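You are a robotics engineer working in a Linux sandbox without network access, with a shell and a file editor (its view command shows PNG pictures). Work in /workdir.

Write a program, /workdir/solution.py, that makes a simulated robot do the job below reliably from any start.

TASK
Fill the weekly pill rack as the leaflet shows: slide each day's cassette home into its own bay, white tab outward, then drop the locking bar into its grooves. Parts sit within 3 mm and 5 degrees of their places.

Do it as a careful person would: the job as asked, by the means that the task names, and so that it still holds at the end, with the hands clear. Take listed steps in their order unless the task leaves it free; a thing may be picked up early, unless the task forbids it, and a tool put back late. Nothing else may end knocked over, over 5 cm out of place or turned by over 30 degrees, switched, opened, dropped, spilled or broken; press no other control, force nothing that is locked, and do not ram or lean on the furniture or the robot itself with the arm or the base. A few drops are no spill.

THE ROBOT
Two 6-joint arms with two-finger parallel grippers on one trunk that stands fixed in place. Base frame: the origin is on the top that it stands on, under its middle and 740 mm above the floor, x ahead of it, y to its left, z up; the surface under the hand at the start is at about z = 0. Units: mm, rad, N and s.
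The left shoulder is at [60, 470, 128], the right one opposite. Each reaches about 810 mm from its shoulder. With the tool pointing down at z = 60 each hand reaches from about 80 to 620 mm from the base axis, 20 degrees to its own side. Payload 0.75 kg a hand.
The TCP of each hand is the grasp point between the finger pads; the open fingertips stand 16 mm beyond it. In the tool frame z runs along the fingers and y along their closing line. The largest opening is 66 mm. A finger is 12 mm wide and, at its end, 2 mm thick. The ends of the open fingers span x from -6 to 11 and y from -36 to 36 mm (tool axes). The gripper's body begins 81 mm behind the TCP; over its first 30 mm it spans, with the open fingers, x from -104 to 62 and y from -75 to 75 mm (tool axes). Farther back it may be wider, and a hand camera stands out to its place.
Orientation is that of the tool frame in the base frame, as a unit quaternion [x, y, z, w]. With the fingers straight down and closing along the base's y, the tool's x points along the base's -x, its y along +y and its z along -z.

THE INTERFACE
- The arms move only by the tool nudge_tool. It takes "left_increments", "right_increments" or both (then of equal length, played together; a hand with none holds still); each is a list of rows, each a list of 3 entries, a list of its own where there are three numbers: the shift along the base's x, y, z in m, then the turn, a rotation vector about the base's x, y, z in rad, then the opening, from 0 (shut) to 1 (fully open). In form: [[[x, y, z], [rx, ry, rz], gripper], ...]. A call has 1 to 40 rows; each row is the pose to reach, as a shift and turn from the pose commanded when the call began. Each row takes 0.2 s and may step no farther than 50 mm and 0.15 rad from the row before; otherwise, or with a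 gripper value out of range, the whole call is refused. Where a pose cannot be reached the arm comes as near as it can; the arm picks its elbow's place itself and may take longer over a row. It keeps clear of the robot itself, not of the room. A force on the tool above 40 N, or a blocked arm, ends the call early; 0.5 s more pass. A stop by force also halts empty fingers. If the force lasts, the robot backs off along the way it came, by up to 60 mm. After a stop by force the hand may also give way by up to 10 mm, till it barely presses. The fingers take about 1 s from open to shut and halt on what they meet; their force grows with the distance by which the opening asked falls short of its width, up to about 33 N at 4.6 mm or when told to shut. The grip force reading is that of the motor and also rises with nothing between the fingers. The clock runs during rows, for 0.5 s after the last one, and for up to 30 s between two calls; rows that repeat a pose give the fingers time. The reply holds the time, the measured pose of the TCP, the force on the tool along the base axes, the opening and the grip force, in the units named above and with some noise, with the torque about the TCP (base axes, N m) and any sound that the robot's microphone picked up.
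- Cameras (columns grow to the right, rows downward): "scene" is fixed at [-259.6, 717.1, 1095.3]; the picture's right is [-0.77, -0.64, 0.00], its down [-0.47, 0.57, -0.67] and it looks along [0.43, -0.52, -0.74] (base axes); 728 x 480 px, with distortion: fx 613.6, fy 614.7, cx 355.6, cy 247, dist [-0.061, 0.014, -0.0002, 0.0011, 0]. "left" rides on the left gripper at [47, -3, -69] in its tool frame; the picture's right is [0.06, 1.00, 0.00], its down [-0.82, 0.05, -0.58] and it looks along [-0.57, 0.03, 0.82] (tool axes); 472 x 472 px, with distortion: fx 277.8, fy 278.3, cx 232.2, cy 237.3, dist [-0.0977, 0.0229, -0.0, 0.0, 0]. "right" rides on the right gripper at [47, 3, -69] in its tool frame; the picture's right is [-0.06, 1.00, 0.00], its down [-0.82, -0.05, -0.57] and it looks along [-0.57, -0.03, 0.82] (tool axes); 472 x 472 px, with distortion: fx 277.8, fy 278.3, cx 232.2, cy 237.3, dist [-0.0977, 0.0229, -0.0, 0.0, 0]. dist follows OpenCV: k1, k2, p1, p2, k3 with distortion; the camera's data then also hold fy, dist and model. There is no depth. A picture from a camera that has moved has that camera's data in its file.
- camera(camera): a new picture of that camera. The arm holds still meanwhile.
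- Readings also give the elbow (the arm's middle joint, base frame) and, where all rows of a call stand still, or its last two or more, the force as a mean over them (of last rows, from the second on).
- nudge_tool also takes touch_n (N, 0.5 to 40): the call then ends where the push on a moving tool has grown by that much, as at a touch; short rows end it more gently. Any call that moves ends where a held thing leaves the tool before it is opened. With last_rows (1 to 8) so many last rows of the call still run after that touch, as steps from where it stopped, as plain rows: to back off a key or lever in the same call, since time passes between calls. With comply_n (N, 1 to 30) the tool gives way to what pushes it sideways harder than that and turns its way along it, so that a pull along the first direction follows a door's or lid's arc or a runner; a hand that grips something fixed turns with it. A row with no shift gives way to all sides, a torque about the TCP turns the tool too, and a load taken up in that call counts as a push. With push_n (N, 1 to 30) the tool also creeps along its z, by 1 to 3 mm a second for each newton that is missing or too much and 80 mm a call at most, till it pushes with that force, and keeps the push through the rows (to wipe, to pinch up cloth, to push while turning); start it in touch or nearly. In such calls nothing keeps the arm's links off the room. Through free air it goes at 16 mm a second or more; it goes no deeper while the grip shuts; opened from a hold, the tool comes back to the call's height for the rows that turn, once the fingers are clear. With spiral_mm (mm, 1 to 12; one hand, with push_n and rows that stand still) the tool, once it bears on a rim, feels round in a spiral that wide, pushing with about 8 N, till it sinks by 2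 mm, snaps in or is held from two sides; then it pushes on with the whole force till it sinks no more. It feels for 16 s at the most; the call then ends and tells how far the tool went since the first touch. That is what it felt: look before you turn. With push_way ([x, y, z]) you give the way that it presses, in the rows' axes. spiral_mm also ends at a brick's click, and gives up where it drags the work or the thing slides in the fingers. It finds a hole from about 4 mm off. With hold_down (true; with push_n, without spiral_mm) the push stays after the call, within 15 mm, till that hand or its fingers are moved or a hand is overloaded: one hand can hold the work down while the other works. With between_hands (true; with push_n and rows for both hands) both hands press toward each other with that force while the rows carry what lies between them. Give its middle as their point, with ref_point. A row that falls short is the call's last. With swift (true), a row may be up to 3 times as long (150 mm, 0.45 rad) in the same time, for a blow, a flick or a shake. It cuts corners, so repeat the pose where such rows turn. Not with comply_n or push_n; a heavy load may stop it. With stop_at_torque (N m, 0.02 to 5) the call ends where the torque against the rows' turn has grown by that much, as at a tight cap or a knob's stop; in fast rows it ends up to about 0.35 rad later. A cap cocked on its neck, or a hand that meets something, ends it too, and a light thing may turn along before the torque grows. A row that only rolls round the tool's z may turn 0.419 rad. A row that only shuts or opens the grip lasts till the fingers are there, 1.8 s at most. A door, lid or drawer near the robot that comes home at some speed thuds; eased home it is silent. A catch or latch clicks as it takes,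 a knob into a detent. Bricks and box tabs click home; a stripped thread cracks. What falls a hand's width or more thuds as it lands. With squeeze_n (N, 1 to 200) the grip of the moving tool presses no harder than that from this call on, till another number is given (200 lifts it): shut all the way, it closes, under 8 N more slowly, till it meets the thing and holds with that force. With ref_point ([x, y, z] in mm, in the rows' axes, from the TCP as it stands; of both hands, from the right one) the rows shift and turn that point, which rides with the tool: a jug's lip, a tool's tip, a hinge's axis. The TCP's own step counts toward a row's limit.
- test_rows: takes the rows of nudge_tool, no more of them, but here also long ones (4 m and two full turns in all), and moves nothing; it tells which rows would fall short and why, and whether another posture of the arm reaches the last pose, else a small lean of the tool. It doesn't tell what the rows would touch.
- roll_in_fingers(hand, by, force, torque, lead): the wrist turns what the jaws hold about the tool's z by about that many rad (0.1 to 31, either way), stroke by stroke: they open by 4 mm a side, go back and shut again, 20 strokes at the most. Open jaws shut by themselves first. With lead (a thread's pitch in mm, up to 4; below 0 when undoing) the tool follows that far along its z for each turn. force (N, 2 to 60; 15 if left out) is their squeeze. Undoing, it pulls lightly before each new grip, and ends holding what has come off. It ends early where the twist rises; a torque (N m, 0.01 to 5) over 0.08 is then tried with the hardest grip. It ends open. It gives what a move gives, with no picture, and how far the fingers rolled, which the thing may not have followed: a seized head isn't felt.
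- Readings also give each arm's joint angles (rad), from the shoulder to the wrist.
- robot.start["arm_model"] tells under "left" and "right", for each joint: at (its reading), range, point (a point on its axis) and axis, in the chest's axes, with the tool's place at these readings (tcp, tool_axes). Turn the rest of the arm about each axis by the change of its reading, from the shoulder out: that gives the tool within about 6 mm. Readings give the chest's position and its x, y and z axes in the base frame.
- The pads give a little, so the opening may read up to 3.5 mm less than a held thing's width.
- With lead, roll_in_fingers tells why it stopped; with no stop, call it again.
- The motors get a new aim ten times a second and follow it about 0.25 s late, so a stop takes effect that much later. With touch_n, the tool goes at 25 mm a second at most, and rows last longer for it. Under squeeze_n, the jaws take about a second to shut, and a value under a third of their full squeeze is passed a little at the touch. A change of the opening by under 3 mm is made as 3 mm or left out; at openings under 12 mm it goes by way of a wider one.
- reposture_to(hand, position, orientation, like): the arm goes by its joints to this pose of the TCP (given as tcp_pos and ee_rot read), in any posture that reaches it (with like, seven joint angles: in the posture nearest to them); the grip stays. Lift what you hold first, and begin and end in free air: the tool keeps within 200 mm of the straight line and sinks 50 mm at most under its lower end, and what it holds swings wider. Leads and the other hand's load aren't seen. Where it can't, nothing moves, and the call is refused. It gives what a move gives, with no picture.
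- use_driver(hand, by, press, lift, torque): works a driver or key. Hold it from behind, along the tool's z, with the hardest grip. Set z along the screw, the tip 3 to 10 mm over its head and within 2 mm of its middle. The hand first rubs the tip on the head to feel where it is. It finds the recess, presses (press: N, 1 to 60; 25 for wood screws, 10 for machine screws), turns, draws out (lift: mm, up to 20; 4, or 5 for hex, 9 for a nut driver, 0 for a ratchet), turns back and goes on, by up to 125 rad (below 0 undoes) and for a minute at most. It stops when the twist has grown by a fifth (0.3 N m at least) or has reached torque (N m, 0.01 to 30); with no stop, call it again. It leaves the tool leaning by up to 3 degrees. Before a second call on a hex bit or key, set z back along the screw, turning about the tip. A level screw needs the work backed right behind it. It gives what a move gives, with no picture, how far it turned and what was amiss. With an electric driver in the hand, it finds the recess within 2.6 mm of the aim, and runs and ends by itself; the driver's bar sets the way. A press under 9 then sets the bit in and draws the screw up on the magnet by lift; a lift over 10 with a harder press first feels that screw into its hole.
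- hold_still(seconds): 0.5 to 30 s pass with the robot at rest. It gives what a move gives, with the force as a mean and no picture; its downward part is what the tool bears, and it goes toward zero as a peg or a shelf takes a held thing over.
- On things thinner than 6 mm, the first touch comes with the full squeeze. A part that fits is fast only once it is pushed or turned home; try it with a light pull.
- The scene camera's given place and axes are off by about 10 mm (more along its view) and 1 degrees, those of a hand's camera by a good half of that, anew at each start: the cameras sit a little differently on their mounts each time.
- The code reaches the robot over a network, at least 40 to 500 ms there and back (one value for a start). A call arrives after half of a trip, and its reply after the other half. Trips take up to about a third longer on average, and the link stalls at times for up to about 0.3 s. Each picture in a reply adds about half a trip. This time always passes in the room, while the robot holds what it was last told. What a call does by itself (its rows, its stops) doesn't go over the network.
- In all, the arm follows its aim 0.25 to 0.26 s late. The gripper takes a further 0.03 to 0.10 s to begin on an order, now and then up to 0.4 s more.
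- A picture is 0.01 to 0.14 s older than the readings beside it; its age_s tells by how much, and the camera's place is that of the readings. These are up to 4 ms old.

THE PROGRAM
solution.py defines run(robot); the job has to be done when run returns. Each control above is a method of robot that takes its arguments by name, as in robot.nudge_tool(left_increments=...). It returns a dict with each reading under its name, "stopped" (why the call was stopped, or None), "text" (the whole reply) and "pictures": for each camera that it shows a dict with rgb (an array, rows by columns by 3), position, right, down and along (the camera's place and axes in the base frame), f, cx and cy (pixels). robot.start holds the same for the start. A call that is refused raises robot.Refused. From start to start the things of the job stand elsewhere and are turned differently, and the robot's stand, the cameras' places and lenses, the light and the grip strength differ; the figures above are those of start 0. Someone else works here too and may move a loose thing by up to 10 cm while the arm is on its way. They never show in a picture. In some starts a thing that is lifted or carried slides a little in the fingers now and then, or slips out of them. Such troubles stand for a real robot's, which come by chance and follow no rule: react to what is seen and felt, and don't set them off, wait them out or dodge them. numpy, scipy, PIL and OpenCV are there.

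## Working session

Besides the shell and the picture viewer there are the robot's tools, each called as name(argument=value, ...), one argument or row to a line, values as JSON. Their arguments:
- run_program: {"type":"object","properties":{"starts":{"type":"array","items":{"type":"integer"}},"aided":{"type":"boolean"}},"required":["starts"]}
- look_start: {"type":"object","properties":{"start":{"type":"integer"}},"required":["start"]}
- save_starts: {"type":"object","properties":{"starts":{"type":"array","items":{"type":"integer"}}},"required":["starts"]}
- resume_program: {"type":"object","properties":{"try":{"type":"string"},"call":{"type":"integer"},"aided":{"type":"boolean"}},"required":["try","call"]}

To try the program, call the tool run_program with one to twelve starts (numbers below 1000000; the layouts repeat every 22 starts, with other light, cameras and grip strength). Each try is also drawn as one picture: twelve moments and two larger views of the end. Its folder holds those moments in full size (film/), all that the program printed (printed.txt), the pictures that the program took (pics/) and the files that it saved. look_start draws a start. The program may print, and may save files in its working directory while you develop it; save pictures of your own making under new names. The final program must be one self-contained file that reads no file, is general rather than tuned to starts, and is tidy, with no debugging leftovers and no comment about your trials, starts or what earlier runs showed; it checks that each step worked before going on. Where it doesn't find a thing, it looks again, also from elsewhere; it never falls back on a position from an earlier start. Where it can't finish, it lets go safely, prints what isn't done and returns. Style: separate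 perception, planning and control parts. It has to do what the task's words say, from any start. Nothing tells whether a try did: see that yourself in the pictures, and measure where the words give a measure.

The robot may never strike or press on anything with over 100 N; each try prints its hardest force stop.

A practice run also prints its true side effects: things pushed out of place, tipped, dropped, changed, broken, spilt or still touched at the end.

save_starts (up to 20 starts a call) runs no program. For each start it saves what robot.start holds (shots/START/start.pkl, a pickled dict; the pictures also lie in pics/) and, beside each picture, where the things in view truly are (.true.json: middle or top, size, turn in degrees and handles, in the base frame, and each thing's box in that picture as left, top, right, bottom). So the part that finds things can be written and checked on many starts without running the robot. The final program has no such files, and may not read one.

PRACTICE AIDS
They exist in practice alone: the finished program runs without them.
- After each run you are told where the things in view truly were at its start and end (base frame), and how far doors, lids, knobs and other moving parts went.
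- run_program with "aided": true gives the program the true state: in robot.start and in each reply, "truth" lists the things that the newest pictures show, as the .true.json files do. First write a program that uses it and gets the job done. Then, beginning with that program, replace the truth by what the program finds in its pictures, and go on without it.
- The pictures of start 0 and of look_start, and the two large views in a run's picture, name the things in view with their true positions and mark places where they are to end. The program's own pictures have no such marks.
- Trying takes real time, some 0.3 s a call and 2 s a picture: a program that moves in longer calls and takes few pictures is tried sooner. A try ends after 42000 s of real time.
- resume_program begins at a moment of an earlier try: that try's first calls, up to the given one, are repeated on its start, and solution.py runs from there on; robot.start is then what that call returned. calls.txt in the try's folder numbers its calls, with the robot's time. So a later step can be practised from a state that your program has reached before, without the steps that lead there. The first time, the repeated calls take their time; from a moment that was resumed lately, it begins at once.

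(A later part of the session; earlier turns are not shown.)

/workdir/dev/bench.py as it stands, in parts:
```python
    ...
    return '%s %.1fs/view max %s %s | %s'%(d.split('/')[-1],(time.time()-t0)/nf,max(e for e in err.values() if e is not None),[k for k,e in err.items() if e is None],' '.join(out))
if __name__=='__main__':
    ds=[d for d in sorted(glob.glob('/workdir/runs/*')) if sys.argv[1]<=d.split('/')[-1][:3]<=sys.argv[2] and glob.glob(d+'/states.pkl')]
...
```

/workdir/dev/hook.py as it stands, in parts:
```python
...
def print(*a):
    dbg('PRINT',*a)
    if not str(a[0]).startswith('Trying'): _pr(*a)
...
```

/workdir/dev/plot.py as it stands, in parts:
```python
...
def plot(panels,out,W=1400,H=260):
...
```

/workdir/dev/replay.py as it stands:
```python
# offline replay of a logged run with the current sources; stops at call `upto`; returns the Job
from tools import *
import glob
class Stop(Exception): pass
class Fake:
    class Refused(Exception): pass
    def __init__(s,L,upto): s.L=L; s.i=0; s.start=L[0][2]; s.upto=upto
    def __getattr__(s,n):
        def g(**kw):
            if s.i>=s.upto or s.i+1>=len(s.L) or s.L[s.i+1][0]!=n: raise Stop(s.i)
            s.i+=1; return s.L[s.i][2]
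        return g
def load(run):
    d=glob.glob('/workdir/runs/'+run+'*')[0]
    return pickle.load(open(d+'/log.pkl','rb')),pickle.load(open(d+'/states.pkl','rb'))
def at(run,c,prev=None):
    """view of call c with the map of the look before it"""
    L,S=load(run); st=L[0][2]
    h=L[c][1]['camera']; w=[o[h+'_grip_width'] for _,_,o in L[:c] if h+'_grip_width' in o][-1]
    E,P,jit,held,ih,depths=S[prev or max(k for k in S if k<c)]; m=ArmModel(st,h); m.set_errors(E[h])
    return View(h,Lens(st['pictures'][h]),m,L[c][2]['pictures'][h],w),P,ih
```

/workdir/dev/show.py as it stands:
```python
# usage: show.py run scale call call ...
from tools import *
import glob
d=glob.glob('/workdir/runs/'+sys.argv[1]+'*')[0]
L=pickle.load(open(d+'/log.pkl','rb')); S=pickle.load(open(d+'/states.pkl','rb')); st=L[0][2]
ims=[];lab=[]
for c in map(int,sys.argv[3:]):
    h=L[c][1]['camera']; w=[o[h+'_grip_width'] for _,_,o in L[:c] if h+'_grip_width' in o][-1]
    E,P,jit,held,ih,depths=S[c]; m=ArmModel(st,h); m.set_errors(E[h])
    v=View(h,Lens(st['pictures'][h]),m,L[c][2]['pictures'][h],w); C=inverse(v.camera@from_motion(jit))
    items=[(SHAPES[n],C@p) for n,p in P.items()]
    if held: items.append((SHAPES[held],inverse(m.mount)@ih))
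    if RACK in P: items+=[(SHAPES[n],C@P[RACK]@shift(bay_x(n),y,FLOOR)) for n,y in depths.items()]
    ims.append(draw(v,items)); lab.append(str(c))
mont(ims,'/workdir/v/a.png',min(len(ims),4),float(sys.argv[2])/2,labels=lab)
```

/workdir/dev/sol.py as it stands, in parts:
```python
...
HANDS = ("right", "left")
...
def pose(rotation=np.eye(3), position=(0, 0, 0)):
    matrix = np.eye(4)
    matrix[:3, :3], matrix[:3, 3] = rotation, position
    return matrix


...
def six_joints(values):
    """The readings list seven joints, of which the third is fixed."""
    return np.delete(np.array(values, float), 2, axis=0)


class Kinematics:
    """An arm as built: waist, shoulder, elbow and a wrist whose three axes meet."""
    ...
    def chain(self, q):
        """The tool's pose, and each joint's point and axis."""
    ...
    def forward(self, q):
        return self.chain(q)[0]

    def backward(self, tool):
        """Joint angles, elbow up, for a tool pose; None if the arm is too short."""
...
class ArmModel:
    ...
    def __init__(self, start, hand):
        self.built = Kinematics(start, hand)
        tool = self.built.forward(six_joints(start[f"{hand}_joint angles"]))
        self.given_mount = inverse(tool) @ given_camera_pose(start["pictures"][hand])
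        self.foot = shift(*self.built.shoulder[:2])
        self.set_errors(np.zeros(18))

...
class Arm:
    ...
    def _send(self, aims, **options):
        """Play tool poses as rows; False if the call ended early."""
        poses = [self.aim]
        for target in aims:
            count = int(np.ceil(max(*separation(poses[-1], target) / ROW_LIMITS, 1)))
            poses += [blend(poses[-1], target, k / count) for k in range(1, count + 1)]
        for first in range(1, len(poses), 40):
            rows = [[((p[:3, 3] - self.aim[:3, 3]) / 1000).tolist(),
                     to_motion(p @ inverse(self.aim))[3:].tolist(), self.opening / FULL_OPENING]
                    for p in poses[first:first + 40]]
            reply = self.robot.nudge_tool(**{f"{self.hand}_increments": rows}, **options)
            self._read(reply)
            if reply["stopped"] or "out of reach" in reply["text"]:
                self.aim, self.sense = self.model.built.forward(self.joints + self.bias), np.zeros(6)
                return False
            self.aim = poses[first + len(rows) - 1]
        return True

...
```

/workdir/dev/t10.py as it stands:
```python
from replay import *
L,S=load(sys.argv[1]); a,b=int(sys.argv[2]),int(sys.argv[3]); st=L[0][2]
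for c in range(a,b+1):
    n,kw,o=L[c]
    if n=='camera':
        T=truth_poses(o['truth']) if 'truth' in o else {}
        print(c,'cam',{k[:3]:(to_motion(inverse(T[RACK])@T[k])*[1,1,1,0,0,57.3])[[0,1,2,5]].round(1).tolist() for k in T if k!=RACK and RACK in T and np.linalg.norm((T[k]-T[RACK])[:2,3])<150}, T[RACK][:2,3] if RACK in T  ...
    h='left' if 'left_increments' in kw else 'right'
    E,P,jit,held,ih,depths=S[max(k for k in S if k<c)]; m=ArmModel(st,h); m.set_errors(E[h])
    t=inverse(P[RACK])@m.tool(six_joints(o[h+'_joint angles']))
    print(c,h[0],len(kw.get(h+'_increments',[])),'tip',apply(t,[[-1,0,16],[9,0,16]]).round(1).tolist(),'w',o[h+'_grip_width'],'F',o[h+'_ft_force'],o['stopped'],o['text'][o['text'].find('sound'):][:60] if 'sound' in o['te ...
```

```bash
cd /workdir; grep -n -m1 seat_bar runs/013*/dbg.txt; awk '/seat_bar/{n++} n>=1' runs/013*/dbg.txt | head -24 | cut -c1-150; echo; grep -c . runs/013*/dbg.txt; grep -E '^>|depth|Trouble' runs/013*/dbg.txt | head -70 | cut -c1-90
```

```text
134:> seat_bar left call 349
> seat_bar left call 349
  look#351 l rac slid [0. 0. 0. 0. 0. 0.] bar [  1.4   1.3  20.2 281.9  -0.8  -5.4]
!! Trouble the locking bar has turned in the fingers call 351
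PRINT Trying again: the locking bar has turned in the fingers.
> lay_down left  call 351
  look#353 l loc slid [-0.   1.1 -1.8  3.1 -1.2  0.2]
  look#358 l loc
> pick locking bar left  call 358
  look#360 l loc
> seat_bar left call 366
  look#368 l rac slid [0. 0. 0. 0. 0. 0.] bar [  0.4   1.1  16.8 288.    9.6  -7.4]
!! Trouble the locking bar has turned in the fingers call 368
PRINT Trying again: the locking bar has turned in the fingers.
> lay_down left  call 368
  look#370 l loc slid [-0.  -0.4 -1.2 -2.5 -1.3  1.5]
  look#375 l loc
> pick locking bar left  call 375
  look#377 l loc
> seat_bar left call 382
  look#384 l  slid [0. 0. 0. 0. 0. 0.]
!! Trouble the rack is not where it was call 384
PRINT Trying again: the rack is not where it was.
> lay_down left  call 384
  look#386 l loc slid [ 0.   1.6 -0.5  7.4 -3.3 -0.4]

411
> pick Monday left  call 30
> slide_in left Monday call 36
  depth Monday -67.9 rack [398.3   9.1] -79.8
> push_home Monday call 49
  depth Monday 7.4 rack [399.8   9.3] -80.4
> pick Tuesday left  call 61
> slide_in left Tuesday call 68
  depth Tuesday -66.3 rack [399.5  10. ] -80.7
> push_home Tuesday call 80
  depth Tuesday 7.3 rack [400.5  10.3] -81.0
> pick Wednesday right  call 91
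> slide_in right Wednesday call 100
  depth Wednesday -65.5 rack [400.7   9.6] -80.8
> push_home Wednesday call 117
  depth Wednesday 7.3 rack [400.8   9.6] -81.0
> pick Thursday left  call 129
> slide_in left Thursday call 138
  depth Thursday -69.9 rack [408.5  13.5] -82.7
> push_home Thursday call 190
  depth Thursday 7.3 rack [408.6  13.6] -82.6
> pick Friday right  call 202
> lay_down right  call 210
> pick Friday right  call 217
> slide_in right Friday call 224
  depth Friday -66.7 rack [408.7  13.5] -82.6
> push_home Friday call 242
  depth Friday 7.4 rack [409.1  13.8] -82.2
> pick Saturday right  call 255
!! Trouble the Saturday is not where it was call 257
> pick Saturday right  call 260
> slide_in right Saturday call 270
  depth Saturday -65.4 rack [409.4  13.7] -82.2
> push_home Saturday call 283
  depth Saturday 7.3 rack [409.8  13.8] -82.1
> pick Sunday right  call 294
> slide_in right Sunday call 301
  depth Sunday -65.1 rack [410.   14.2] -82.0
> push_home Sunday call 314
  depth Sunday 7.4 rack [410.6  14.6] -81.9
> check_bays  call 325
  depth Monday 7.3 rack [410.7  14.3] -81.9
  depth Wednesday 7.3 rack [410.6  14.4] -81.9
  depth Friday 7.3 rack [410.6  14.6] -81.9
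  depth Sunday 7.5 rack [410.6  14.7] -81.9
  depth Tuesday 7.2 rack [410.6  14.5] -81.8
  depth Thursday 7.4 rack [410.5  14.4] -81.8
  depth Saturday 7.3 rack [410.6  14.5] -81.8
> pick locking bar left  call 341
> seat_bar left call 349
!! Trouble the locking bar has turned in the fingers call 351
> lay_down left  call 351
> pick locking bar left  call 358
> seat_bar left call 366
!! Trouble the locking bar has turned in the fingers call 368
> lay_down left  call 368
> pick locking bar left  call 375
> seat_bar left call 382
!! Trouble the rack is not where it was call 384
> lay_down left  call 384
> pick locking bar left  call 393
> seat_bar left call 400
!! Trouble the locking bar has turned in the fingers call 402
> lay_down left  call 402
> pick locking bar left  call 409
> seat_bar left call 416
!! Trouble the locking bar has turned in the fingers call 425
> lay_down left  call 425
> pick locking bar left  call 432
> seat_bar left call 440
!! Trouble the locking bar has turned in the fingers call 449
```

```bash
cd /workdir && sed -n '/slide_in left Thursday/,/push_home Thursday/p' runs/013*/dbg.txt | cut -c1-130; grep -E 'grooves|bar \[|slid.*bar' runs/013*/dbg.txt | awk '!/slid \[0. 0. 0./' | cut -c1-130 | head -30; grep -n grooves runs/013*/dbg.txt | head -3; cd dev; python show.py 013 1.3 351 353 384 425
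```

```text
> slide_in left Thursday call 138
  look#140 l rac,Thu slid [-0.1  1.3 -0.5 13.2  0.8  0.9] nose [   0.5   -9.1   33.2   18.2  -10.  -164.4]
  look#147 l rac,Thu slid [-0.   0.   0.2  5.   1.3  0.1] nose [   2.9   -5.4    3.2  -10.1   -0.3 -171.2]
  look#153 l rac,Thu slid [-0.  -0.1  0.1  0.5  0.6 -0.4] nose [   1.9   -6.3    0.1  -21.8    2.9 -166.1]
  look#157 l rac,Thu slid [-0.   0.1 -0.1  1.2  1.1  0.7] nose [   2.7   -7.3    1.5  -21.7   -1.2 -166.4]
  look#159 l rac,Thu slid [ 0.1  0.3  0.5 13.3 -0.3 -1.7] nose [  -0.7    1.7    2.7   -9.1    0.2 -139.7]
  look#164 l rac,Thu slid [ -0.1  -0.3  -0.5 -14.    1.1   1.3] nose [   3.2   -6.7    0.   -33.4   -1.1 -166.7]
  look#169 l rac,Thu slid [-0.   0.   0.1  2.7  0.5 -0.1] nose [   1.3   -6.6    0.5  -20.5    5.3 -167.4]
  look#171 l rac,Thu slid [ 0.1  0.1  0.5  9.1 -0.4 -1. ] nose [  -0.9    2.     2.   -15.2    2.9 -124.7]
  look#176 l rac,Thu slid [ -0.1  -0.1  -0.6 -10.1   1.    0.9] nose [   1.4   -8.3    0.6  -31.9    3.7 -166.8]
  look#181 l rac,Thu slid [-0.   0.   0.   0.3  0.6  0.2] nose [   2.4   -7.1    0.   -19.5    1.2 -172.3]
  look#182 l rac,Thu slid [ 0.  -0.   0.  -0.5  0.4  0.3] nose [   2.4   -7.1    0.   -20.     1.6 -171.9]
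  look#183 l rac,Thu slid [-0.  -0.   0.  -0.   0.3 -0.1] nose [   2.3   -7.2    0.1  -20.1    1.9 -172. ]
  look#185 l rac,Thu slid [ 0.1  0.2  0.5 12.1 -1.2 -1.9] nose [  -0.     4.5    2.2   -8.8    0.3 -140. ]
  look#190 l rac
  depth Thursday -69.9 rack [408.5  13.5] -82.7
> push_home Thursday call 190
  look#418 l loc,rac slid [ -0.    1.1  -2.6 -10.4   1.4  -6.8] bar [ -0.4   4.1  17.9 278.   10.9 -13.5]
  look#442 l loc,rac slid [  1.3   1.8  -5.1 -22.1  -6.3  -7.9] bar [  0.3   4.6  11.3 265.8   6.7 -12.7]
  look#482 l loc,rac slid [  0.6   0.4  -3.8 -21.6   3.7   3. ] bar [  2.5   3.   15.2 265.9   5.   -0.2]
  look#505 l loc,rac slid [  0.8   1.3  -7.4 -68.8   7.4   4. ] bar [  1.2   5.2  13.  216.6  10.3  -1.4]
  look#560 l loc,rac slid [  0.9   0.3  -7.1 -72.8   5.8   2.2] bar [  2.4   1.9  13.2 215.9   7.6  -5.8]
  look#584 l loc,rac slid [ -1.8   1.1  -5.7 -29.4   0.8   2. ] bar [ -1.5   4.3  13.  255.4   7.5  -2.2]
  look#770 l loc,rac slid [  0.1   1.4  -2.4 -13.    4.7  -2. ] bar [  0.5   3.   15.5 270.6   5.2  -7.2]
  look#827 l loc,rac slid [  1.    1.5  -3.5 -20.1   5.9  -1.3] bar [  0.5   2.7  16.4 266.5  13.2 -10. ]
  look#866 l loc,rac slid [  0.9   1.8  -4.5 -19.8   3.3   0.9] bar [  0.4   4.1  14.1 264.9  11.8  -2.4]
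  look#873 l loc,rac slid [ 1.5 -2.9  5.5  8.1 -3.5 -2.1] bar [  1.5  -1.6   7.9 288.4  -1.9  -0.7]
```

View /workdir/v/a.png

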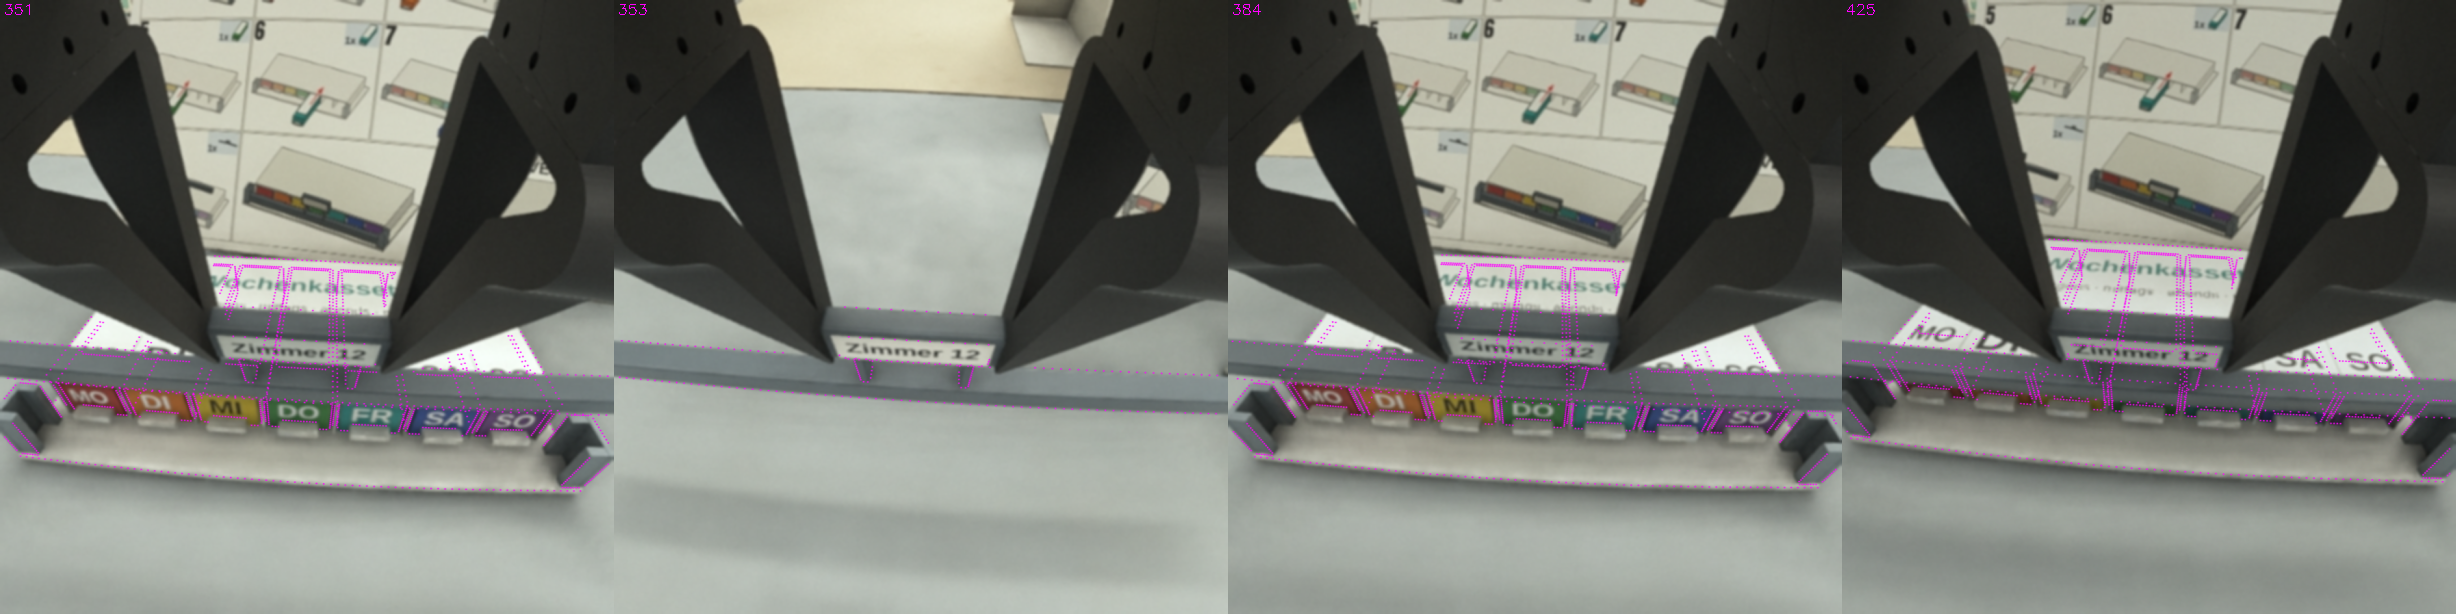

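```bash
cd /workdir && tail -22 runs/013*/dbg.txt | cut -c1-130; cd dev; python t10.py 013 155 171 | cut -c1-150;  python t10.py 013 885 899 | cut -c1-110
```

```text
PRINT Trying again: the locking bar has turned in the fingers.
> lay_down left  call 850
  look#852 l loc slid [ 0.   0.1 -0.9 -2.  -3.1  0.6]
  look#857 l loc
> pick locking bar left  call 857
  look#859 l loc
> seat_bar left call 864
  look#866 l loc,rac slid [  0.9   1.8  -4.5 -19.8   3.3   0.9] bar [  0.4   4.1  14.1 264.9  11.8  -2.4]
  look#873 l loc,rac slid [ 1.5 -2.9  5.5  8.1 -3.5 -2.1] bar [  1.5  -1.6   7.9 288.4  -1.9  -0.7]
  look#879 l rac slid [0. 0. 0. 0. 0. 0.] bar [ -0.3   2.8   3.3 276.4   2.5  -0.7]
!! Trouble the locking bar has turned in the fingers call 879
PRINT Trying again: the locking bar has turned in the fingers.
> lay_down left  call 879
  look#881 l loc slid [-0.5  1.9 -2.8  7.4 -4.2 -0.6]
  look#886 l loc
> pick locking bar left  call 886
  look#888 l loc
> seat_bar left call 894
  look#896 l rac slid [0. 0. 0. 0. 0. 0.] bar [ -0.5  -0.6  17.7 283.4  10.6  -7.8]
!! Trouble the locking bar has turned in the fingers call 896
PRINT Trying again: the locking bar has turned in the fingers.
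PRINT Not done: locking bar.
155 l 4 tip [[-9.4, -118.7, 13.1], [-11.1, -128.5, 13.6]] w 27.1 F [5.3, -8.9, -1.6] None 
156 l 4 tip [[-9.2, -118.6, 14.1], [-10.9, -128.5, 14.6]] w 27.1 F [6.5, -11.7, -2.0] None 
157 cam {'Mon': [-95.9, 8.1, 6.0, 0.0], 'Tue': [-64.5, 8.2, 6.0, 0.0], 'Wed': [-32.1, 8.1, 6.0, 0.0], 'Thu': [-6.1, -102.3, 7.0, -9.0]} [399.  11.]
158 l 10 tip [[-12.2, -107.0, 15.6], [-13.7, -116.9, 16.1]] w 27.1 F [-6.8, 11.5, -2.6] None 
159 cam {'Mon': [-96.9, 8.3, 6.0, 0.0], 'Tue': [-64.5, 8.2, 6.0, 0.0], 'Wed': [-33.1, 8.3, 6.0, 0.0], 'Thu': [-8.9, -94.8, 7.0, -8.0]} [402.  12.]
160 l 4 tip [[-12.0, -119.9, 15.1], [-13.7, -129.7, 15.6]] w 27.1 F [5.7, -11.2, -2.2] None 
161 l 4 tip [[-10.2, -119.3, 17.6], [-11.9, -129.2, 18.2]] w 27.1 F [-4.9, 8.5, 0.0] None 
162 l 4 tip [[-8.9, -118.1, 16.8], [-10.6, -127.9, 17.3]] w 27.1 F [-3.9, 8.6, -0.5] None 
163 l 4 tip [[-8.8, -118.2, 14.2], [-10.4, -128.0, 14.8]] w 27.1 F [2.0, -5.6, 1.2] None 
164 cam {'Mon': [-97.0, 6.6, 6.0, 1.0], 'Tue': [-64.6, 7.1, 6.0, 1.0], 'Wed': [-33.4, 6.7, 6.0, 0.0], 'Thu': [-5.3, -102.3, 6.0, -9.0]} [402.  12.]
165 l 4 tip [[-9.2, -117.6, 13.1], [-10.9, -127.4, 13.6]] w 27.1 F [5.9, -11.9, -0.5] None 
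166 l 4 tip [[-9.6, -117.7, 13.1], [-11.3, -127.6, 13.6]] w 27.1 F [5.0, -9.0, -2.3] None 
167 l 4 tip [[-9.8, -117.8, 13.1], [-11.5, -127.6, 13.6]] w 27.1 F [6.5, -10.1, -2.1] None 
168 l 4 tip [[-10.3, -118.0, 13.9], [-12.0, -127.8, 14.4]] w 27.1 F [5.9, -10.8, -2.1] None 
169 cam {'Mon': [-97.0, 6.6, 6.0, 1.0], 'Tue': [-64.6, 7.1, 6.0, 1.0], 'Wed': [-33.4, 6.7, 6.0, 0.0], 'Thu': [-7.4, -103.0, 6.0, -9.0]} [402.  12.]
170 l 10 tip [[-12.9, -106.0, 14.8], [-14.3, -115.9, 15.2]] w 27.1 F [-6.1, 11.0, -1.9] None 
171 cam {'Mon': [-96.9, 6.9, 6.0, 0.0], 'Tue': [-64.6, 6.9, 6.0, 0.0], 'Wed': [-32.4, 7.0, 6.0, 0.0], 'Thu': [-6.6, -94.9, 7.0, -6.0]} [406.  14.]
885 l 3 tip [[-276.8, 53.9, 69.0], [-277.8, 43.9, 68.9]] w 65.7 F [-2.6, 0.7, -0.9] None 
886 cam {'Mon': [-96.0, 6.4, 6.0, 0.0], 'Tue': [-64.6, 7.1, 6.0, 0.0], 'Wed': [-32.3, 7.6, 6.0, 0.0], 'Thu': [
887 l 4 tip [[-276.4, 56.6, 69.9], [-277.5, 46.7, 69.9]] w 65.7 F [-7.6, 2.8, -0.9] None 
888 cam {'Mon': [-96.0, 6.4, 6.0, 0.0], 'Tue': [-64.6, 7.1, 6.0, 0.0], 'Wed': [-32.3, 7.6, 6.0, 0.0], 'Thu': [
889 l 3 tip [[-276.4, 56.6, 69.9], [-277.5, 46.7, 69.9]] w 65.7 F [-8.3, 3.2, -0.2] None 
890 l 7 tip [[-277.3, 57.1, 31.3], [-278.5, 47.2, 31.2]] w 65.7 F [1.7, -0.6, 3.1] None 
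891 l 4 tip [[-276.1, 58.3, 27.2], [-277.2, 48.4, 27.1]] w 65.7 F [-1.0, 0.0, 0.3] None 
892 l 4 tip [[-277.0, 57.0, 26.7], [-278.1, 47.0, 26.8]] w 65.7 F [1.3, -1.0, 2.4] None 
893 l 3 tip [[-277.1, 56.2, 26.2], [-278.2, 46.2, 26.3]] w 46.8 F [1.4, -3.3, 3.3] None 
894 l 5 tip [[-278.4, 54.7, 58.3], [-279.5, 44.7, 58.5]] w 46.8 F [0.2, -1.5, -5.1] None 
895 l 17 tip [[-0.2, -59.1, 75.7], [-0.3, -68.8, 73.0]] w 46.8 F [-0.6, 3.2, 1.9] None 
896 cam {'Mon': [-96.0, 6.4, 6.0, 0.0], 'Tue': [-64.6, 7.1, 6.0, 0.0], 'Wed': [-32.3, 7.6, 6.0, 0.0], 'Thu': [
897 l 6 tip [[1.3, -57.4, 57.1], [1.4, -67.0, 54.3]] w 46.8 F [-1.3, 3.6, -0.9] stopped in row 3 (left hand): 
898 l 3 tip [[-2.4, -59.0, 59.9], [-2.4, -68.6, 57.1]] w 58.8 F [-4.8, 10.3, -1.5] None 
899 l 20 tip [[-469.5, -57.4, 181.6], [-471.1, -67.3, 181.5]] w 58.8 F [5.8, -1.2, 2.5] None 
```

```bash
cd /workdir/dev && cat > jd.py <<'E'
# joint data: per call, aim joints of every row and the reached joints
from replay import *
def jdata(run):
    L=pickle.load(open(glob.glob('/workdir/runs/'+run+'*')[0]+'/log.pkl','rb')); st=L[0][2]; out={}
    for h in HANDS:
        K=Kinematics(st,h); q=six_joints(st[h+'_joint angles']); aim=K.forward(q); D=[]
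        for c,(n,kw,o) in enumerate(L):
            if n=='nudge_tool' and h+'_increments' in kw:
                if o['stopped']: break
                P=[pose(Rotation.from_rotvec(r[1]).as_matrix()@aim[:3,:3],aim[:3,3]+1000*np.array(r[0])) for r in kw[h+'_increments']]
                A=np.array([K.backward(p) for p in [aim]+P]); aim=P[-1]; q1=six_joints(o[h+'_joint angles'])
                D.append(dict(c=c,A=A,q0=q,q1=q1,tag=kw['tag'],F=o.get(h+'_mean force',o[h+'_ft_force']),T=o[h+'_wrist_torque'])); q=q1
        out[h]=(K,D)
    return out
if __name__=='__main__':
    import matplotlib; matplotlib.use('Agg'); import matplotlib.pyplot as plt
    fig,ax=plt.subplots(2,6,figsize=(20,7)); J=jdata(sys.argv[1])
    for i,h in enumerate(HANDS):
        K,D=J[h]
        for j in range(6):
            dq=np.array([d['q1'][j]-d['q0'][j] for d in D]); e=np.array([d['A'][-1][j]-d['q1'][j] for d in D])*1e3
            last=np.array([np.sign(([0]+[x for x in np.diff(d['A'][:,j]) if abs(x)>1e-3])[-1]) for d in D])
            x=np.array([np.linalg.norm((K.forward(d['q1'])[:3,3]-K.shoulder)[:2]) for d in D])
            for s,col in ((1,'r'),(-1,'b')):
                k=(last==s)&(np.abs(dq)>.02); ax[i,j].plot(x[k],e[k],col+'.')
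                k=(last==s)&(np.abs(dq)>.002)&(np.abs(dq)<=.02); ax[i,j].plot(x[k],e[k],col+'+')
            ax[i,j].set_title(h+str(j)); ax[i,j].grid()
    plt.tight_layout(); plt.savefig('/workdir/v/a.png',dpi=80)
E
python jd.py 013
```

```text
Traceback (most recent call last):
  File "/workdir/dev/jd.py", line 16, in <module>
    import matplotlib; matplotlib.use('Agg'); import matplotlib.pyplot as plt
    ^^^^^^^^^^^^^^^^^
ModuleNotFoundError: No module named 'matplotlib'
```

View /workdir/v/a.png

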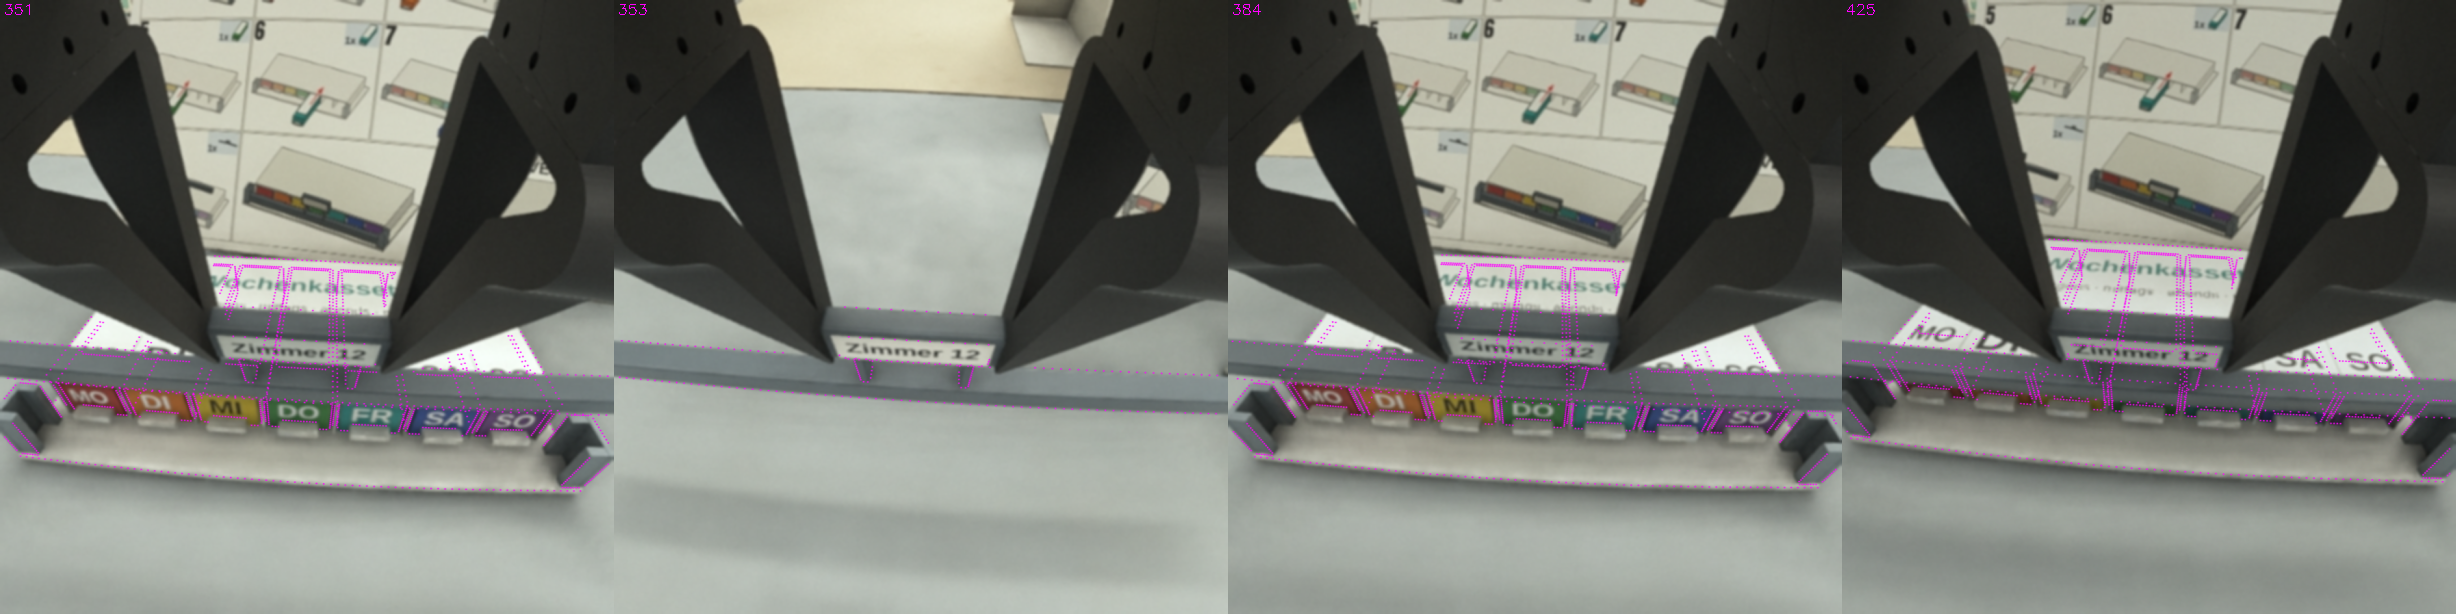

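```bash
cd /workdir/dev && cat > jd2.py <<'E'
from jd import *
def feats(K,q):
    T,P,A=K.chain(q); J=np.c_[np.cross(A,T[:3,3]-P),A].T; Ji=np.linalg.inv(J)
    off=-np.c_[Ji[:,:3],Ji[:,3:]@T[:3,:3]/1000]
    lev=lambda pt:np.cross(pt-P,-Z)
    tau=[np.einsum('jc,jc->j',lev(pt),A)*(np.arange(6)<n) for pt,n in ((P[2],2),(P[3],3),(T[:3,3]-90*T[:3,2],6))]
    return off,np.array(tau).T/1e5
for run in sys.argv[1:]:
  J=jdata(run)
  for h in HANDS:
    K,D=J[h]; R=[];y=[];jj=[];big=[]
    for d in D:
        off,tau=feats(K,d['q1'])
        for j in range(6):
            dq=d['q1'][j]-d['q0'][j]; mv=[x for x in np.diff(d['A'][:,j]) if abs(x)>3e-4]
            if abs(dq)<.002 or not mv or any(np.sign(x)!=np.sign(dq) for x in mv[-3:]): continue
            e=np.eye(6)[j]; b=abs(dq)>.02; s=np.sign(dq)
            g=np.zeros(9); 
            if j==1: g[:3]=tau[j]
            if j==2: g[3:5]=tau[j,1:]
            if j>2: g[2+j]=tau[j,2]
            R.append(np.r_[off[j],e*s*b/1e3,e*s*(1-b)/1e3,g]); y.append(d['A'][-1][j]-d['q1'][j]); jj.append(j); big.append(b)
    R,y,jj,big=map(np.array,(R,y,jj,big)); w=np.ones(len(y))
    for _ in range(5):
        x=np.linalg.solve(R.T@(R*w[:,None])+1e-9*np.eye(R.shape[1]),R.T@(w*y)); r=y-R@x; w=1/(1+(r/.002)**2)
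    print(run,h,len(D),'off',x[:6].round(1),'playbig',x[6:12].round(1),'small',x[12:18].round(1),'g',x[18:26].round(1))
    print('   rms big',np.array([np.std(r[(jj==j)&big]) for j in range(6)])*1e3,'small',np.array([np.std(r[(jj==j)&~big]) for j in range(6)])*1e3)
E
python jd2.py 013 012 010 009 2>&1 | grep -v Warn
```

```text
  ret = _var(a, axis=axis, dtype=dtype, out=out, ddof=ddof,
  arrmean = um.true_divide(arrmean, div, out=arrmean,
  ret = ret.dtype.type(ret / rcount)
013 right 137 off [ -0.4  -0.4  11.3 -24.6 -12.4  -1.4] playbig [ 4.3 11.1  7.8  3.4  1.2  5.7] small [ 4.6 11.8  9.   1.4  0.5  4. ] g [-4.8  3.5 -5.4  2.4 -5.9 -7.1  1.5  0. ]
   rms big [3.43 4.37 4.46 2.44 3.68 4.4 ] small [2.46 3.51 3.65 2.94 3.75 4.27]
013 left 540 off [  0.1  -0.1   4.3   6.8 -15.    0.4] playbig [ 3.7 11.5  7.6  1.3  1.   4.5] small [ 4.4 11.7  6.2  0.4  0.3  3. ] g [ -1.5 -13.6   9.9 -10.3   6.9  -8.5   3.6  -0. ]
   rms big [2.3  2.82 3.71 2.19 3.7  3.03] small [1.62 2.95 3.84 2.32 3.18 3.26]
012 right 54 off [ -0.5   0.1  11.6 -23.5 -13.1  -1.5] playbig [ 4.9 12.6  7.5  0.8  1.5  5. ] small [ 4.4 11.6  6.7  0.3  1.3  4.1] g [ -6.3  -3.7   2.3 -21.5  17.4  -9.   -5.6  -0. ]
   rms big [2.15 5.97 5.07 3.32 3.75 3.92] small [1.68 5.15 3.71 2.66 3.46 2.99]
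012 left 39 off [ -0.7  -0.1   4.    6.8 -14.3   2.2] playbig [ 4.6 13.7  5.9  2.   1.7  1.9] small [ 4.8 11.3  4.9  0.6  0.8  3.5] g [ -5.    8.  -10.3 -22.2  20.1 -13.9  -2.8   0. ]
   rms big [2.96 3.56 4.61 0.8  3.31 3.13] small [1.54 2.   2.85 1.43 2.91 2.86]
010 right 10 off [ -0.   -0.5  12.5 -17.2 -14.    0.2] playbig [ 4.9  5.4 10.3  0.   0.3  2.7] small [ 0.   0.   7.9 -4.9  0.   3.6] g [ -3.   -6.9   3.2  -1.9  -3.2  -0.8 -18.3   0. ]
   rms big [1.64 1.44 0.65  nan 2.04 1.7 ] small [ nan  nan 0.   0.93  nan 0.66]
010 left 91 off [ -0.1   0.1   4.6   7.  -15.5  -0.1] playbig [ 3.8 13.3  7.8  1.2  1.7  5.1] small [ 5.  15.4  6.1  1.4 -1.4  3. ] g [ -3.1 -36.   33.2  10.4 -14.1 -15.8   0.   -0. ]
   rms big [2.37 2.83 6.61 2.66 4.71 3.12] small [1.12 2.61 4.17 1.61 4.56 1.89]
009 right 24 off [ -0.8  -2.    8.4 -18.2  -8.8   1.7] playbig [ 5.9 12.4  5.8 -0.7 -0.4  5.5] small [4.7 0.  0.  1.3 0.  2.1] g [ -4.9 -20.6  18.8  17.5 -17.6  -1.3 -18.9  -0. ]
   rms big [2.6  5.91 8.92 1.18 5.38 2.22] small [1.86  nan  nan 1.88  nan 0.69]
009 left 4 off [-0.5  0.2  2.   0.   0.5  0.1] playbig [ 0.1  0.  -0.   0.   0.6 -0.1] small [0. 0. 0. 0. 0. 0.] g [ 0.  -0.  -0.  -0.1 -0.1  0.  -0.  -0. ]
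   rms big [ 0.  0.  0. nan  0.  0.] small [nan nan nan nan nan nan]
```

```bash
cd /workdir/dev && cat > jd3.py <<'E'
from jd import *
np.set_printoptions(precision=1,formatter={'float':lambda x:'%6.1f'%x})
K,D=jdata(sys.argv[1])[sys.argv[2]]
for d in D:
    if int(sys.argv[3])<=d['c']<=int(sys.argv[4]):
        print(d['c'],'%2d'%(len(d['A'])-1),'da',(d['A'][-1]-d['A'][0])*1e3,'dq',(d['q1']-d['q0'])*1e3,'e',(d['A'][-1]-d['q1'])*1e3)
E
python jd3.py 013 left 141 184
```

```text
141  5 da [ -13.9   39.7   32.0   25.8  -46.2  -21.5] dq [  -2.0   40.0   21.0   24.0  -49.0   -9.0] e [  -8.3    4.1  -16.7   11.2   10.5   -9.2]
142  4 da [ -12.0   15.9  -30.2    5.6   13.6  -16.8] dq [ -12.0   11.0  -11.0    2.0    9.0  -14.0] e [  -8.4    8.9  -35.9   14.8   15.1  -12.1]
143  4 da [  -1.4    4.1   -8.0    4.5    6.3   -5.0] dq [  -3.0    7.0  -10.0   10.0   10.0   -8.0] e [  -6.7    6.0  -33.9    9.3   11.4   -9.1]
144  4 da [  -0.3    0.1   -2.0   -3.9   -0.2    0.1] dq [   0.0    0.0    0.0    0.0    0.0    0.0] e [  -7.0    6.1  -35.9    5.3   11.2   -8.9]
145  4 da [   0.0   -0.0   -2.0   -1.5   -0.0    0.0] dq [   0.0    0.0   -2.0   -7.0   -3.0    0.0] e [  -7.0    6.1  -36.0   10.8   14.2   -8.9]
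146  4 da [   0.0    0.0   -0.8    5.1    2.3   -0.0] dq [   0.0    0.0   -3.0    0.0    3.0    0.0] e [  -7.0    6.1  -33.8   15.9   13.5   -8.9]
148  4 da [  -1.4    1.2   -0.7    7.7    2.0   -4.1] dq [   0.0    2.0   -6.0   11.0    5.0   -4.0] e [  -8.4    5.3  -28.4   12.6   10.6   -9.0]
149  4 da [  -0.8    0.3   14.3   -3.3   -4.1    0.0] dq [   0.0    3.0    2.0    1.0    4.0   -3.0] e [  -9.2    2.6  -16.2    8.3    2.5   -6.0]
150  4 da [  -0.8  -17.6    2.2   -1.5   -4.1    5.7] dq [  -2.0    0.0    2.0   -1.0  -14.0    0.0] e [  -8.0  -14.9  -16.0    7.8   12.4   -0.3]
151  4 da [  -0.3   -2.3    1.0   -0.9    6.7    1.8] dq [   0.0    0.0    0.0   -6.0    9.0    0.0] e [  -8.3  -17.2  -15.0   13.0   10.1    1.5]
152  4 da [   0.0   -2.3    1.0    5.1   -3.5    1.8] dq [  -2.0    0.0    0.0    6.0   -2.0    5.0] e [  -6.3  -19.5  -14.0   12.1    8.7   -1.7]
154  4 da [   9.9   -2.3    1.4    0.6   -0.1   -5.3] dq [   0.0    0.0    0.0    0.0    5.0    0.0] e [   3.6  -21.7  -12.6   12.7    3.6   -7.1]
155  4 da [   1.4   -2.3    1.2    0.0   -3.5   -1.3] dq [   2.0    0.0    0.0    3.0   -5.0    0.0] e [   3.0  -24.0  -11.4    9.7    5.1   -8.4]
156  4 da [  -0.1   -2.3    1.2   -5.1    0.2   -1.3] dq [   0.0   -3.0    2.0    0.0   -2.0    0.0] e [   2.9  -23.3  -12.1    4.5    7.3   -9.6]
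158 10 da [ -36.4   26.6  -25.7   -0.3    5.1    7.4] dq [ -23.0    1.0   -7.0    0.0    7.0   -4.0] e [ -10.5    2.3  -30.8    4.2    5.5    1.8]
160  4 da [  26.2  -34.0   37.6   13.7   -2.4  -30.8] dq [  14.0  -12.0   24.0    9.0   -7.0  -22.0] e [   1.7  -19.6  -17.2    9.0   10.0   -7.0]
161  4 da [  -9.7   25.8  -28.4   -0.2   10.1    4.8] dq [   0.0    0.0   -9.0    0.0    4.0    0.0] e [  -8.0    6.2  -36.6    8.8   16.2   -2.2]
162  4 da [  -1.0    7.3   -6.2   -0.0    3.1    0.9] dq [   0.0   12.0  -19.0   -4.0   13.0    1.0] e [  -9.0    1.5  -23.8   12.8    6.2   -2.3]
163  4 da [  -1.0   -0.1   16.2    2.8   -7.1   -0.2] dq [  -2.0    0.0    9.0    6.0  -13.0    0.0] e [  -8.0    1.4  -16.7    9.6   12.1   -2.5]
165  4 da [  13.3  -21.9   11.3  -15.5   -9.1    6.2] dq [   4.0   -3.0    9.0  -13.0   -9.0    6.0] e [   1.3  -17.5  -14.4    7.0   12.0   -2.3]
166  4 da [  -0.4   -2.4    1.3    0.3    3.6   -0.1] dq [   0.0    0.0    0.0    0.0    2.0    0.0] e [   0.9  -19.9  -13.1    7.4   13.5   -2.4]
167  4 da [   0.0   -2.4    1.3    0.0    0.0    0.0] dq [   0.0    0.0    0.0    0.0    1.0    1.0] e [   0.9  -22.2  -11.9    7.4   12.6   -3.4]
168  4 da [   0.0   -2.4    1.3    0.0    0.4    0.4] dq [   0.0   -2.0    1.0    0.0    2.0    0.0] e [   0.9  -22.6  -11.6    7.4   11.0   -3.0]
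170 10 da [ -36.0   27.8  -28.0    3.9    2.1    3.7] dq [ -25.0    5.0  -12.0    4.0    9.0    0.0] e [ -10.1    0.2  -27.7    7.3    4.1    0.7]
172  4 da [  24.6  -38.6   46.5    7.8   -7.8  -40.8] dq [  11.0  -15.0   30.0    7.0  -11.0  -35.0] e [   3.5  -23.4  -11.2    8.1    7.3   -5.1]
173  4 da [   1.1   22.8  -24.7   -3.5    6.6    5.0] dq [   5.0    0.0   -9.0   -5.0    4.0    0.0] e [  -0.4   -0.6  -26.9    9.6    9.9   -0.1]
174  4 da [ -10.1    4.3   -2.6    4.3    0.2    1.0] dq [  -2.0    1.0   -7.0    1.0    2.0    0.0] e [  -8.6    2.7  -22.5   12.9    8.1    0.9]
175  4 da [   0.3    3.7   12.6    1.3   -4.2    1.0] dq [   0.0    4.0    5.0    4.0   -2.0    4.0] e [  -8.2    2.4  -14.9   10.2    5.9   -2.1]
177  4 da [  10.4  -18.9    6.2  -12.0   -8.8    2.8] dq [   0.0    0.0    4.0  -11.0  -12.0    7.0] e [   2.2  -16.5  -12.7    9.2    9.1   -6.3]
178  4 da [   1.2   -1.8    0.7   -0.3    4.1   -7.1] dq [   0.0    0.0    0.0    2.0    8.0   -2.0] e [   3.5  -18.3  -12.0    6.9    5.2  -11.3]
179  4 da [   1.2   -1.8    0.7   -0.5   -5.5   -1.9] dq [   2.0    0.0    2.0    0.0   -8.0   -7.0] e [   2.7  -20.1  -13.3    6.5    7.8   -6.2]
180  4 da [  -0.0   -1.8    0.3   -0.8    4.1    6.3] dq [   0.0   -2.0    1.0   -2.0   -2.0    0.0] e [   2.7  -19.9  -13.9    7.7   13.9    0.2]
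184 10 da [ -36.2   29.0  -31.2   -0.3    5.8    7.9] dq [ -23.0    7.0  -15.0    0.0   10.0    5.0] e [ -10.6    2.2  -30.2    7.4    9.7    3.1]
```

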